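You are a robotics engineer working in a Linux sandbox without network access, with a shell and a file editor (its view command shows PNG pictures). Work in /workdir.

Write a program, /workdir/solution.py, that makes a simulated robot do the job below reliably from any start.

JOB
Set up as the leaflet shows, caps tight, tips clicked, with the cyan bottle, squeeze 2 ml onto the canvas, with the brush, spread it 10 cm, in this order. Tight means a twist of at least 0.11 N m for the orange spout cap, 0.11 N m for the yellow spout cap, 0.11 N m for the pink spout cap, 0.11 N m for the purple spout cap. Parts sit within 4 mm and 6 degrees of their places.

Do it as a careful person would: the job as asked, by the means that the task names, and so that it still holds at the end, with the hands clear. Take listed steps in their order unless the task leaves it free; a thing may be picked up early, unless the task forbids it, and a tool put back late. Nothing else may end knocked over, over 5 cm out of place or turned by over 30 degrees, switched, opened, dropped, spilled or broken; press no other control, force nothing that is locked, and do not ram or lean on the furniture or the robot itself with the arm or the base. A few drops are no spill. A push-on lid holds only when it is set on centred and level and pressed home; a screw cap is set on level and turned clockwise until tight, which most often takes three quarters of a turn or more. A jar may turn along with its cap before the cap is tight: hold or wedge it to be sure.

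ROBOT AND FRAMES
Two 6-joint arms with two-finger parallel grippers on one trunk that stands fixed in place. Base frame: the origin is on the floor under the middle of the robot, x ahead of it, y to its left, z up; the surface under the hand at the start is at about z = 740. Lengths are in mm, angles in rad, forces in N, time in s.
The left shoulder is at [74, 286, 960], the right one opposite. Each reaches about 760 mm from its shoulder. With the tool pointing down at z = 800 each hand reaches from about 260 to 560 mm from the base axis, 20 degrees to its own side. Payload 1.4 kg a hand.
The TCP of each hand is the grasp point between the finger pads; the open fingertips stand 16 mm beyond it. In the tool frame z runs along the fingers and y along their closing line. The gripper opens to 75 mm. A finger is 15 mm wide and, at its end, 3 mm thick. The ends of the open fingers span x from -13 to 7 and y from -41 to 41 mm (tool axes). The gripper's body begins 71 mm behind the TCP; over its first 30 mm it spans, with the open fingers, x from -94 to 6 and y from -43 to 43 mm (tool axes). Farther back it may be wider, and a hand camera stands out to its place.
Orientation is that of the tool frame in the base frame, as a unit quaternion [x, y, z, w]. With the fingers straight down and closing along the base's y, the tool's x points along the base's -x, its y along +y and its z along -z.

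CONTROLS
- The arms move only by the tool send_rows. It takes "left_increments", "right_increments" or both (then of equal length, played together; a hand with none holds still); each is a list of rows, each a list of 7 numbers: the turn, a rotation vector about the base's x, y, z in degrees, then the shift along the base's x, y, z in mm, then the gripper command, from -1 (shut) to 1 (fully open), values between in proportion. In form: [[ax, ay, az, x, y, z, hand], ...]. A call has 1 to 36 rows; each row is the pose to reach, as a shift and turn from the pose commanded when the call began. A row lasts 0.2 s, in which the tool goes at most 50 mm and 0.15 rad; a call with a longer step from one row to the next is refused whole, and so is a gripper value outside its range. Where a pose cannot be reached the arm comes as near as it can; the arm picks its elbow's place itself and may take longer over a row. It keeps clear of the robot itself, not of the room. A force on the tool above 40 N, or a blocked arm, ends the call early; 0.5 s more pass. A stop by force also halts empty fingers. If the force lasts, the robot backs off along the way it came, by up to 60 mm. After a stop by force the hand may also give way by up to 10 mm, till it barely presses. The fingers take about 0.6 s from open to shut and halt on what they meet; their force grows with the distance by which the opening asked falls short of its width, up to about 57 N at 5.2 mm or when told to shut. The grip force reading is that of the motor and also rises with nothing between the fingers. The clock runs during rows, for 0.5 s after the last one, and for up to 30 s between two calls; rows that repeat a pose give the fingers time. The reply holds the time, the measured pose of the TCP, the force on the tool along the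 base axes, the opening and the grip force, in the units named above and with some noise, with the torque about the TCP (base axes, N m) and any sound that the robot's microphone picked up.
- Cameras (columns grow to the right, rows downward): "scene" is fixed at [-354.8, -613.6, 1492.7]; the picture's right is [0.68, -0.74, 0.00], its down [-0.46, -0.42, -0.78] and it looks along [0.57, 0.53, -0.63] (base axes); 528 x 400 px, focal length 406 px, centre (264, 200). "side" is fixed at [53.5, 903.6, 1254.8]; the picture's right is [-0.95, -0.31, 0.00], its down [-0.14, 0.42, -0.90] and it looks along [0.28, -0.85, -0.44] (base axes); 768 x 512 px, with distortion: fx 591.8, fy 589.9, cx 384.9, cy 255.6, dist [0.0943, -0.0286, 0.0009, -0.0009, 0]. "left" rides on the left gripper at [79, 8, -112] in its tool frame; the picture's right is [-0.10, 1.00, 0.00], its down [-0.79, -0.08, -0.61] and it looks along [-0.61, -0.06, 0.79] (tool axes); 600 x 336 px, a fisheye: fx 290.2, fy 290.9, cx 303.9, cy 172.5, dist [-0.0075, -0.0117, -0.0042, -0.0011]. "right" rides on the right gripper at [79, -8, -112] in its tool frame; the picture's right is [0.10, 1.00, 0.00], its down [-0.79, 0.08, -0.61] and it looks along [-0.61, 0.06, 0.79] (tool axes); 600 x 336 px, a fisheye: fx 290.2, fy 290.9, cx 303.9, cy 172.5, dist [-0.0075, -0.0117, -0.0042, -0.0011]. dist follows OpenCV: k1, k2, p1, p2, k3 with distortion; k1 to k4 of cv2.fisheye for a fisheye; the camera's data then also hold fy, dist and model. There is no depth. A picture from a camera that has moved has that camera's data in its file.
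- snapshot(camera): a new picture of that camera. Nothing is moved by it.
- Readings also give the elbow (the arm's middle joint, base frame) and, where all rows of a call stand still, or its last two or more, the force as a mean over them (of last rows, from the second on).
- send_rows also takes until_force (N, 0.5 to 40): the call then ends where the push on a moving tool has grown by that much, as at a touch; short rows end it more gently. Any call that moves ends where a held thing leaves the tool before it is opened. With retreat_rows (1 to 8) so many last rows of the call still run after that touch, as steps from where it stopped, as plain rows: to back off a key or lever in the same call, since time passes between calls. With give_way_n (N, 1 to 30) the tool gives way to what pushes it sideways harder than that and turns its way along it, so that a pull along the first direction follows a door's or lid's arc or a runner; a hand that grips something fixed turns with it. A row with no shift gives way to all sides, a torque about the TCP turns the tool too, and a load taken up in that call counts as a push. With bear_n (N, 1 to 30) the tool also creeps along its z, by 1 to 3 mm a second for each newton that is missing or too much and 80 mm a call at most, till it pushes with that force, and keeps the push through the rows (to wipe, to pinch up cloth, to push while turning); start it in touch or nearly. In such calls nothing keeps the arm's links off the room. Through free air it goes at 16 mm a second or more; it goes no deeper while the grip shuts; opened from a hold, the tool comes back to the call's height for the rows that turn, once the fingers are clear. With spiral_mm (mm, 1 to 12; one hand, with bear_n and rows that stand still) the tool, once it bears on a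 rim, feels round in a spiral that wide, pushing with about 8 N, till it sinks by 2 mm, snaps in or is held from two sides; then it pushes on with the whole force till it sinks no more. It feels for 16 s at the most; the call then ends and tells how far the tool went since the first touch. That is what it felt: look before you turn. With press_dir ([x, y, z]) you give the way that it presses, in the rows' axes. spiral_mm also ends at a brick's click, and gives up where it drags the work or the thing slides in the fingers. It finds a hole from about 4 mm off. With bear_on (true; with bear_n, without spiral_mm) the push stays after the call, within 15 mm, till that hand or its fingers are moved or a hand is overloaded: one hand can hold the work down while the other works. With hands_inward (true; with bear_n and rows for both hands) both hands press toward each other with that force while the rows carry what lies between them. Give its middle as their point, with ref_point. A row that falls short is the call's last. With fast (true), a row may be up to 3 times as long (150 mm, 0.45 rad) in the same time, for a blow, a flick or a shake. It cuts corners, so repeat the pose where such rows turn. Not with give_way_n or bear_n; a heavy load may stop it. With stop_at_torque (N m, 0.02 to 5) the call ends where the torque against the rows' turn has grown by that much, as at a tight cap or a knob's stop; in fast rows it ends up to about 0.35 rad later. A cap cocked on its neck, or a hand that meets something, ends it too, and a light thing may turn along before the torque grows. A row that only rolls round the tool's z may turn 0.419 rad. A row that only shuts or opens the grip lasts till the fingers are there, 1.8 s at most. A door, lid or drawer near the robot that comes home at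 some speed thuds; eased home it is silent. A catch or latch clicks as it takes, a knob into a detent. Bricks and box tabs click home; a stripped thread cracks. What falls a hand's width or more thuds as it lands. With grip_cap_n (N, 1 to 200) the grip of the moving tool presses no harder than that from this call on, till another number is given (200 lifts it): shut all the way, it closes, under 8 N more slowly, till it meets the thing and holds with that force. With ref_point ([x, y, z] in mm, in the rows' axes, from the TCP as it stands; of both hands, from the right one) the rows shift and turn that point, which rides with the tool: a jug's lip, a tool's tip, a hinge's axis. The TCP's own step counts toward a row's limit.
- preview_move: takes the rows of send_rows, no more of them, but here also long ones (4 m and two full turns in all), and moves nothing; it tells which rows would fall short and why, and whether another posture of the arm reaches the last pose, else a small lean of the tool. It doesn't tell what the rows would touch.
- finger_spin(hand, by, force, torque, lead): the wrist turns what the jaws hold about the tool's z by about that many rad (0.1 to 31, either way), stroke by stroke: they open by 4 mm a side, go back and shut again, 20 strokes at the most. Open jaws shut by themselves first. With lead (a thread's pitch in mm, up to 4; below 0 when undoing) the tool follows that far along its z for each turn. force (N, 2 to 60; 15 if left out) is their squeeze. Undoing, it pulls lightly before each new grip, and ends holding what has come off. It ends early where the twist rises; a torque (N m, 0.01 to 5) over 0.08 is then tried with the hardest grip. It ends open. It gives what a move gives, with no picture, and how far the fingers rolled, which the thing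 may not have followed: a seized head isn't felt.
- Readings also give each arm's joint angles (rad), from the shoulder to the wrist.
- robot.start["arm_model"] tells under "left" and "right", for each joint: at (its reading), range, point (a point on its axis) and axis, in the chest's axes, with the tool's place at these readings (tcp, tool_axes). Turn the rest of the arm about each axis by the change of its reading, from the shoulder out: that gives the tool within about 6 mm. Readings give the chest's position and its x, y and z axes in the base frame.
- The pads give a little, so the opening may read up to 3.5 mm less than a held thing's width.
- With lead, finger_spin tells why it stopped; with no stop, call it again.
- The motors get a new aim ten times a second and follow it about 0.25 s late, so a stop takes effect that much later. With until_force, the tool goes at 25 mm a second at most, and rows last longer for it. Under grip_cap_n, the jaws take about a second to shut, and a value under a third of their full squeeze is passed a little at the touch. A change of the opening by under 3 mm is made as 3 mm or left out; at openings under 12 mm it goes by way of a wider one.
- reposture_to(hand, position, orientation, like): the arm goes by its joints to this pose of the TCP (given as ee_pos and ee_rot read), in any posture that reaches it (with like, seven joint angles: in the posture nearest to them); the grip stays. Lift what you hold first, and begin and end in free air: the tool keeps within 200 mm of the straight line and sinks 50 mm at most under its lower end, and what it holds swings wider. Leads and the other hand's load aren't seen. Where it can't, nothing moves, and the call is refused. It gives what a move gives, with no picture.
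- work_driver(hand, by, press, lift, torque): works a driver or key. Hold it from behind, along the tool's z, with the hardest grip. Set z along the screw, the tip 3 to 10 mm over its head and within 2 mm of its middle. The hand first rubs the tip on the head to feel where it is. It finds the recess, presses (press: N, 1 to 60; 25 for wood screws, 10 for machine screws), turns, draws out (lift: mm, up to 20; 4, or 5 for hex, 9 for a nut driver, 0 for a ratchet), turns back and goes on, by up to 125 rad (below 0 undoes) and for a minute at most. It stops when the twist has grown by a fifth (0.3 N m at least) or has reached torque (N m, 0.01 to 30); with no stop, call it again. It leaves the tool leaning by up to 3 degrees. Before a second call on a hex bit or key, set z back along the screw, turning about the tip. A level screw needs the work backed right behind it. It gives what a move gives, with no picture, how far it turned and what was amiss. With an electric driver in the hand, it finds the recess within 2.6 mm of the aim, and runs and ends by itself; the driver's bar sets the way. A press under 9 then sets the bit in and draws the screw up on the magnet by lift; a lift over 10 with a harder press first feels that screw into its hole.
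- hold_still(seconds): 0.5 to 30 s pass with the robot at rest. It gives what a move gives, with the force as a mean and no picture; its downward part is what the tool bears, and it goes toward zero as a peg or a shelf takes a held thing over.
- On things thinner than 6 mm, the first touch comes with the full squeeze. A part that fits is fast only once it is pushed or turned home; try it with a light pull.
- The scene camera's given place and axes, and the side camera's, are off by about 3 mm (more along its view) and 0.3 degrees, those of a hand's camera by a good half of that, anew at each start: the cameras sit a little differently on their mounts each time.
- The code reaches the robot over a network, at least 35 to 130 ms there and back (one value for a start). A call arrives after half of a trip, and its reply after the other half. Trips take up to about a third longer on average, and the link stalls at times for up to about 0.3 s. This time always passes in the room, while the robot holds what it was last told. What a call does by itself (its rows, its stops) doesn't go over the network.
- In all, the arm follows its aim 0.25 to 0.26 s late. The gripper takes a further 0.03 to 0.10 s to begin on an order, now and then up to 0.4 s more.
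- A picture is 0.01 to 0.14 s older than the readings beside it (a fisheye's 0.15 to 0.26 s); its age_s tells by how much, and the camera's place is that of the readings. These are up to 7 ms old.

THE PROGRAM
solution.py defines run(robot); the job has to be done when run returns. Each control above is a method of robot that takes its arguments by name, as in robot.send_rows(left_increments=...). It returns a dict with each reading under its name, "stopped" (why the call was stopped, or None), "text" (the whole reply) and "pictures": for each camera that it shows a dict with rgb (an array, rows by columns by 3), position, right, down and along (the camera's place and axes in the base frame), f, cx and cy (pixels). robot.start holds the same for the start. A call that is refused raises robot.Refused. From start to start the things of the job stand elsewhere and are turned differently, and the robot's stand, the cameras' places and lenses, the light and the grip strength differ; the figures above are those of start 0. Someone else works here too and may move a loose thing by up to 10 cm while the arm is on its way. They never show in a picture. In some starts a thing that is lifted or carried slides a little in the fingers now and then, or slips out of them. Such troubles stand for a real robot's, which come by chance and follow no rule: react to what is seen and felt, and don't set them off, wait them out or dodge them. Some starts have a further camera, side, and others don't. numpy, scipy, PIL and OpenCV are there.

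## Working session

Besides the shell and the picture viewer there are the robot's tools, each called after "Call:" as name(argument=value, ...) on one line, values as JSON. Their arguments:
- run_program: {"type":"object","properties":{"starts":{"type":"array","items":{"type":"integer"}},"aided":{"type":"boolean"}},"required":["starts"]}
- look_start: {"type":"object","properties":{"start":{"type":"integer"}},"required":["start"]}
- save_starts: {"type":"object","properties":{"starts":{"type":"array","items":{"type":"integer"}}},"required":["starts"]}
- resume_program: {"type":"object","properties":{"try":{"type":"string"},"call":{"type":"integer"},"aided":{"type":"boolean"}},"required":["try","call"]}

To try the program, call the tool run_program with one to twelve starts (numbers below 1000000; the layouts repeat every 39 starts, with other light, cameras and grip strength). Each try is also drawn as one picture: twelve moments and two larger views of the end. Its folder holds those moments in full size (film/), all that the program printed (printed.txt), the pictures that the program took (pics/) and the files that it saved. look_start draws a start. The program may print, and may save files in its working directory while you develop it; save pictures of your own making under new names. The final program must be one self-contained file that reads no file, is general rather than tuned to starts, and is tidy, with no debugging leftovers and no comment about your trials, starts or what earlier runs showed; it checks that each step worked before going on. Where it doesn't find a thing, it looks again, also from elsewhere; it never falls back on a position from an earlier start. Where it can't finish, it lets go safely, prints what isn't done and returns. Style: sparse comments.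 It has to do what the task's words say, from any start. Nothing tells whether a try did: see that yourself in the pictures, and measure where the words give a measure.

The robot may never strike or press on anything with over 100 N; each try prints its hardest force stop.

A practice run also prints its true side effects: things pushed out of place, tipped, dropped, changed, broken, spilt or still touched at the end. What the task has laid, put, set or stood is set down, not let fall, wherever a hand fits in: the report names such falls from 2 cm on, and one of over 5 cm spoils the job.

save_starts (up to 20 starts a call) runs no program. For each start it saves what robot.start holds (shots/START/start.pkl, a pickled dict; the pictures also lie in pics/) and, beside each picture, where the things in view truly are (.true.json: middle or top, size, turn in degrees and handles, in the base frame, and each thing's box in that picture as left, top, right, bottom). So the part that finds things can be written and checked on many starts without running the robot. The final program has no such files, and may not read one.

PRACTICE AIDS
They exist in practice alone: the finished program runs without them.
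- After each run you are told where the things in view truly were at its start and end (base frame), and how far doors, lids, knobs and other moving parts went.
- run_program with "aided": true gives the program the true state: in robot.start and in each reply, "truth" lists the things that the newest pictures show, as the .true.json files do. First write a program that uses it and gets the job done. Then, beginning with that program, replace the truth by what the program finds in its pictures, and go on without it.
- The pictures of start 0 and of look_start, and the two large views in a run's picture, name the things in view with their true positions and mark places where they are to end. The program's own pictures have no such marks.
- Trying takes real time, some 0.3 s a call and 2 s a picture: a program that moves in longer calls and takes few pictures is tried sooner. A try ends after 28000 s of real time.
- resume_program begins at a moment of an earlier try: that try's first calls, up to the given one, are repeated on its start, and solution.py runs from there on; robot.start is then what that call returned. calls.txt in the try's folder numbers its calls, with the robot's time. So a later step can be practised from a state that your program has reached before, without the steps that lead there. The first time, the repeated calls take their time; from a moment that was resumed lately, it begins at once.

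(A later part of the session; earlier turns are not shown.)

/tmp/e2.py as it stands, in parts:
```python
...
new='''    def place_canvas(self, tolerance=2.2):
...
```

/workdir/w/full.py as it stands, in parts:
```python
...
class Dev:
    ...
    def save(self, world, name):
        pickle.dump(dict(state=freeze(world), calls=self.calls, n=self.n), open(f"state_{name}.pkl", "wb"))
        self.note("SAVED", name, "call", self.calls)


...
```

View /tmp/a.png

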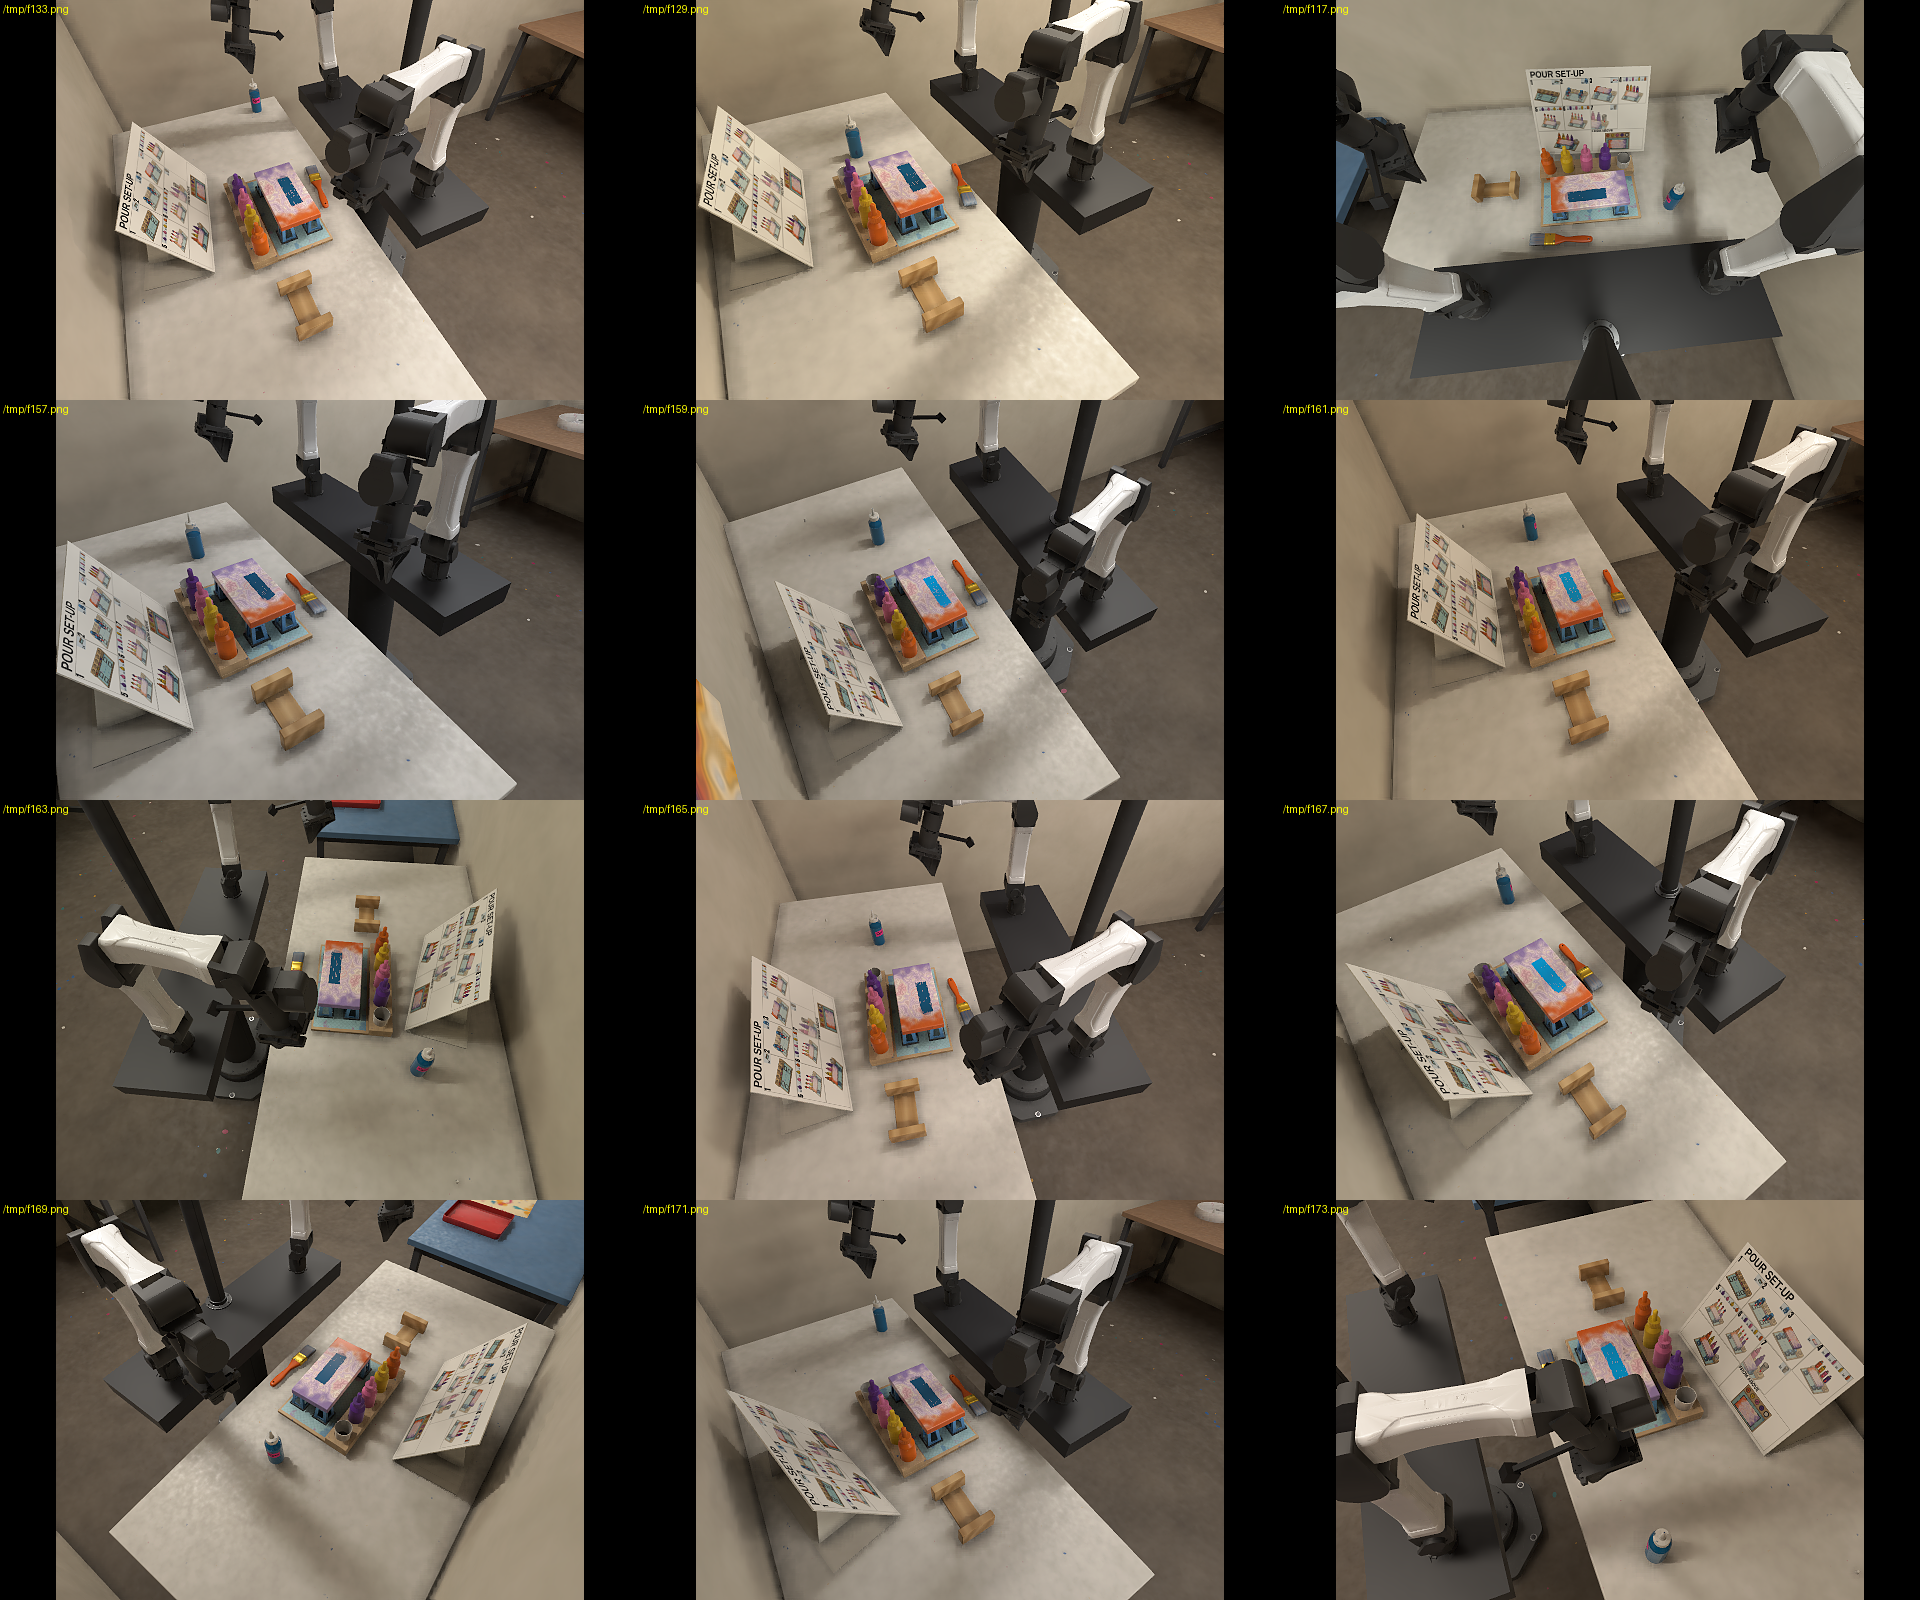

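View /tmp/b.png

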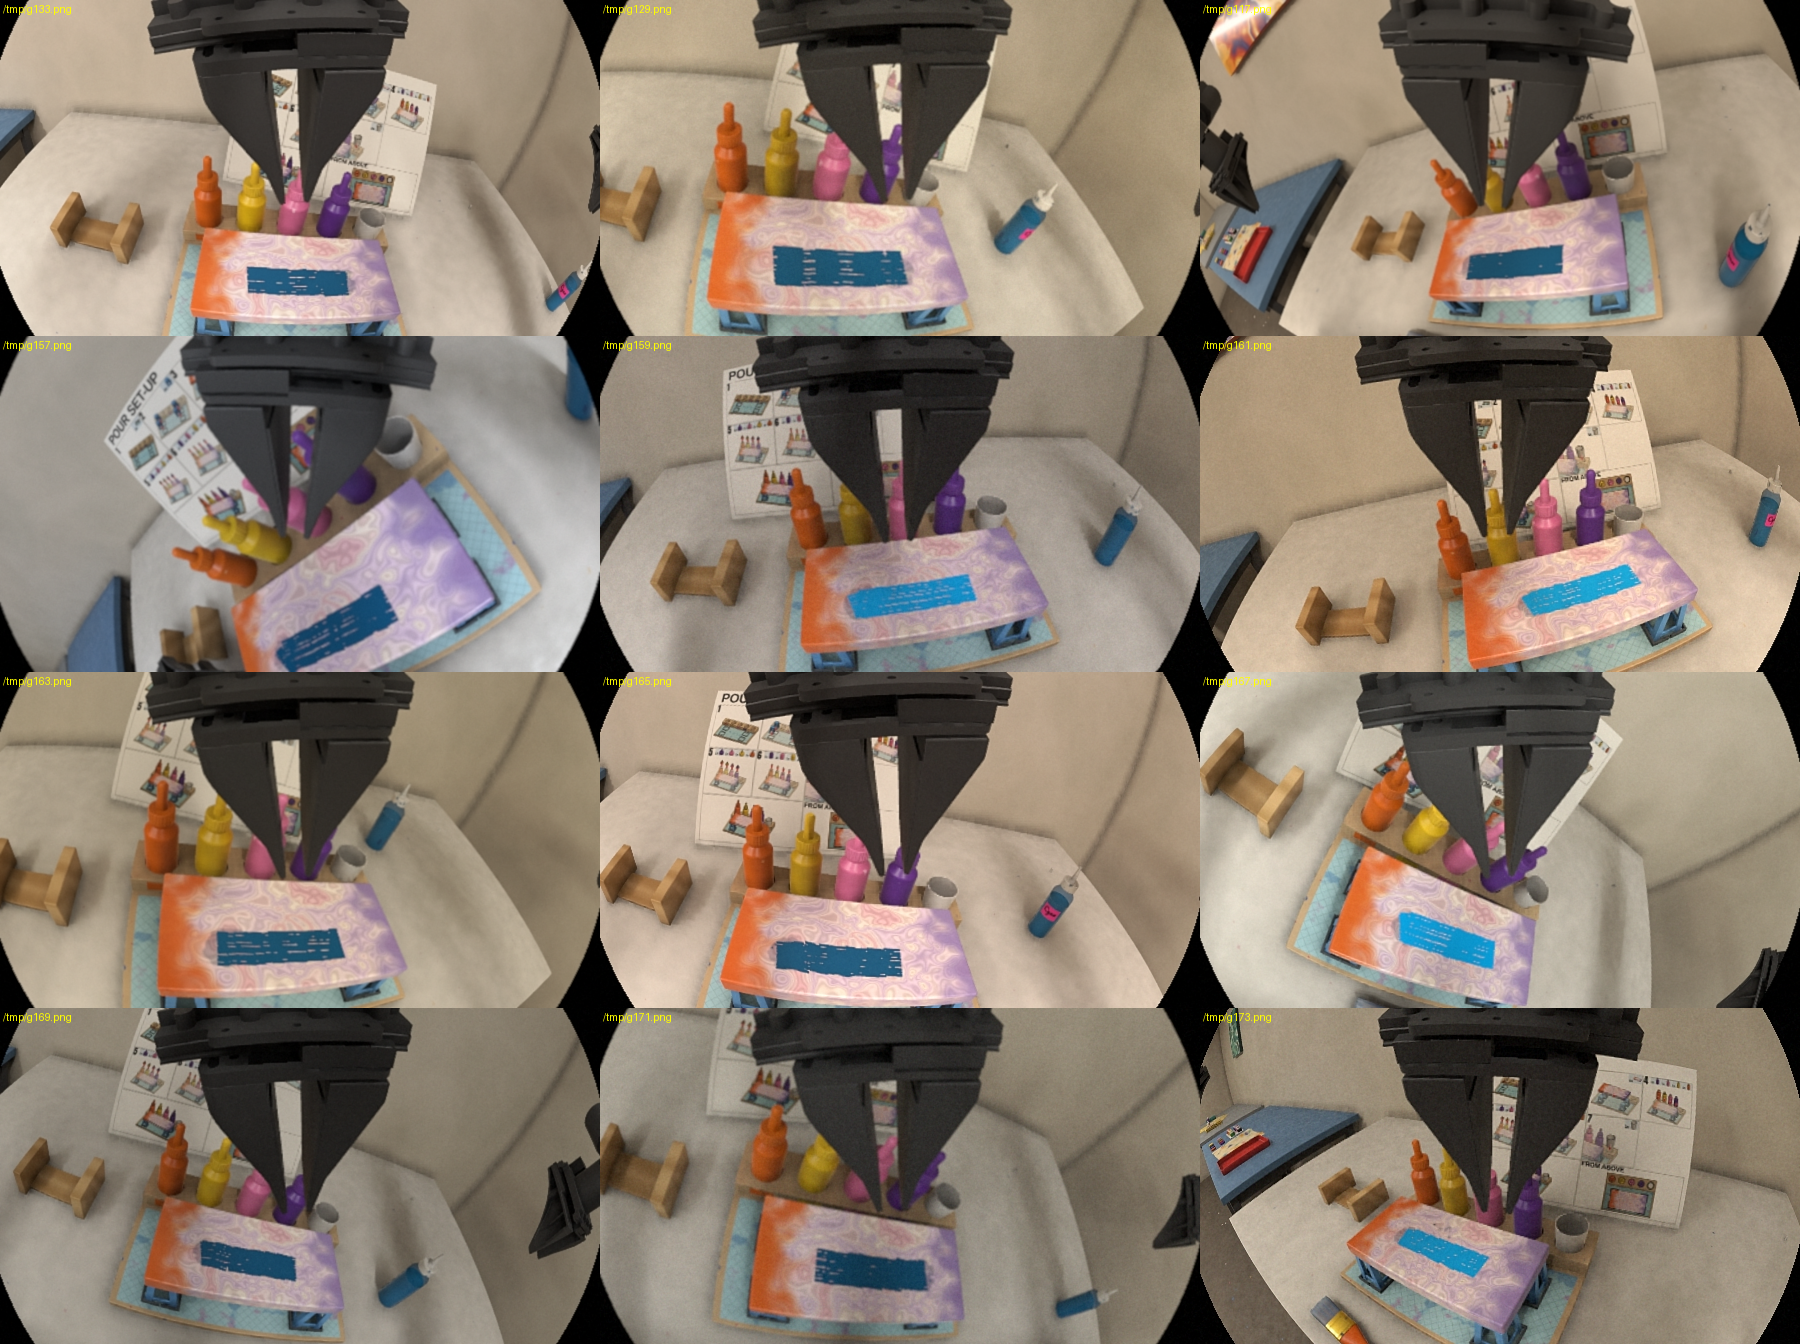

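```bash
cd /workdir/runs; cat > /tmp/hunt.py <<'E'
import glob,numpy as np,os,sys
from PIL import Image, ImageDraw
sel=[]
for s in (133,129,117,157,159,161,163,165,167,169,171,173):
    F=sorted(f for f in glob.glob(f'045_start{s}/pics/*.png') if f.endswith(('left.png','right.png')))
    shut=[]
    for f in F:
        a=np.asarray(Image.open(f).convert('RGB').rotate(180)).astype(float)
        dark=a[150:170].max(-1).mean(0)<75
        shut.append(dark[255:295].sum()>=14 and dark[297:340].sum()>=14)
    runs=[];i=0
    while i<len(F):
        j=i
        while j<len(F) and shut[j]: j+=1
        if j-i>=3 and i>25 and j<len(F)-1: runs.append((i,j))
        i=j+1
    print(s,len(F),[(os.path.basename(F[i])[:3],j-i) for i,j in runs])
    for i,j in runs: sel.append((s,F[max(j-3,i):j+1]))
W,H=300,168
for p in range(0,len(sel),20):
    part=sel[p:p+20]; M=Image.new('RGB',(W*8,H*((len(part)+1)//2)))
    for k,(s,fs) in enumerate(part):
        for c,f in enumerate(fs):
            im=Image.open(f).convert('RGB').rotate(180).resize((W,H)); ImageDraw.Draw(im).text((2,2),f'{s} {os.path.basename(f)[:5]}',fill=(255,255,0)); M.paste(im,((k%2*4+c)*W,k//2*H))
    M.save(f'/tmp/h{p//20}.png')
print(len(sel))
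E
python /tmp/hunt.py; cmp /workdir/solution.py /workdir/w/final_v2.py && echo same
```

```text
133 216 [('135', 13), ('269', 3), ('434', 5), ('477', 5), ('499', 5), ('521', 5), ('542', 15), ('611', 3), ('648', 3)]
129 205 [('159', 6), ('221', 5), ('271', 5), ('444', 9), ('502', 5), ('524', 9), ('553', 17)]
117 194 [('136', 6), ('169', 7), ('192', 5), ('216', 5), ('235', 5), ('249', 6), ('304', 5), ('359', 3), ('453', 37), ('552', 6)]
157 233 [('129', 6), ('178', 9), ('207', 3), ('214', 3), ('235', 5), ('245', 3), ('263', 5), ('295', 3), ('381', 11), ('440', 7), ('484', 14), ('520', 3), ('542', 43)]
159 219 [('125', 3), ('139', 4), ('160', 3), ('208', 3), ('233', 9), ('261', 5), ('280', 5), ('300', 4), ('321', 3), ('333', 3), ('400', 3), ('439', 9), ('507', 5), ('544', 3), ('567', 5), ('580', 6), ('609', 7), ('626', 14)]
161 196 [('138', 5), ('246', 7), ('274', 5), ('295', 5), ('339', 5), ('402', 3), ('459', 5), ('527', 5), ('540', 3), ('565', 5), ('587', 6), ('608', 10)]
163 200 [('148', 9), ('229', 7), ('253', 7), ('345', 5), ('389', 5), ('435', 5), ('496', 5), ('519', 7), ('542', 11), ('566', 7), ('614', 5)]
165 207 [('130', 10), ('341', 7), ('389', 5), ('436', 6), ('482', 4), ('502', 7), ('529', 5), ('552', 5), ('572', 7)]
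167 188 [('134', 6), ('167', 7), ('195', 5), ('241', 5), ('332', 5), ('383', 5), ('428', 5), ('463', 4), ('488', 5), ('510', 5), ('523', 18), ('579', 3), ('611', 3)]
169 194 [('130', 6), ('162', 5), ('182', 7), ('205', 7), ('228', 7), ('306', 5), ('356', 3), ('402', 5), ('443', 10), ('477', 7), ('499', 28), ('587', 4)]
171 219 [('142', 12), ('182', 5), ('201', 5), ('221', 5), ('241', 5), ('263', 9), ('316', 5), ('429', 7), ('480', 11), ('503', 13), ('543', 23), ('589', 15), ('641', 5)]
173 233 [('137', 8), ('188', 7), ('213', 5), ('234', 7), ('257', 9), ('301', 5), ('363', 7), ('426', 9), ('483', 11), ('554', 11), ('605', 17), ('650', 19)]
139
same
```

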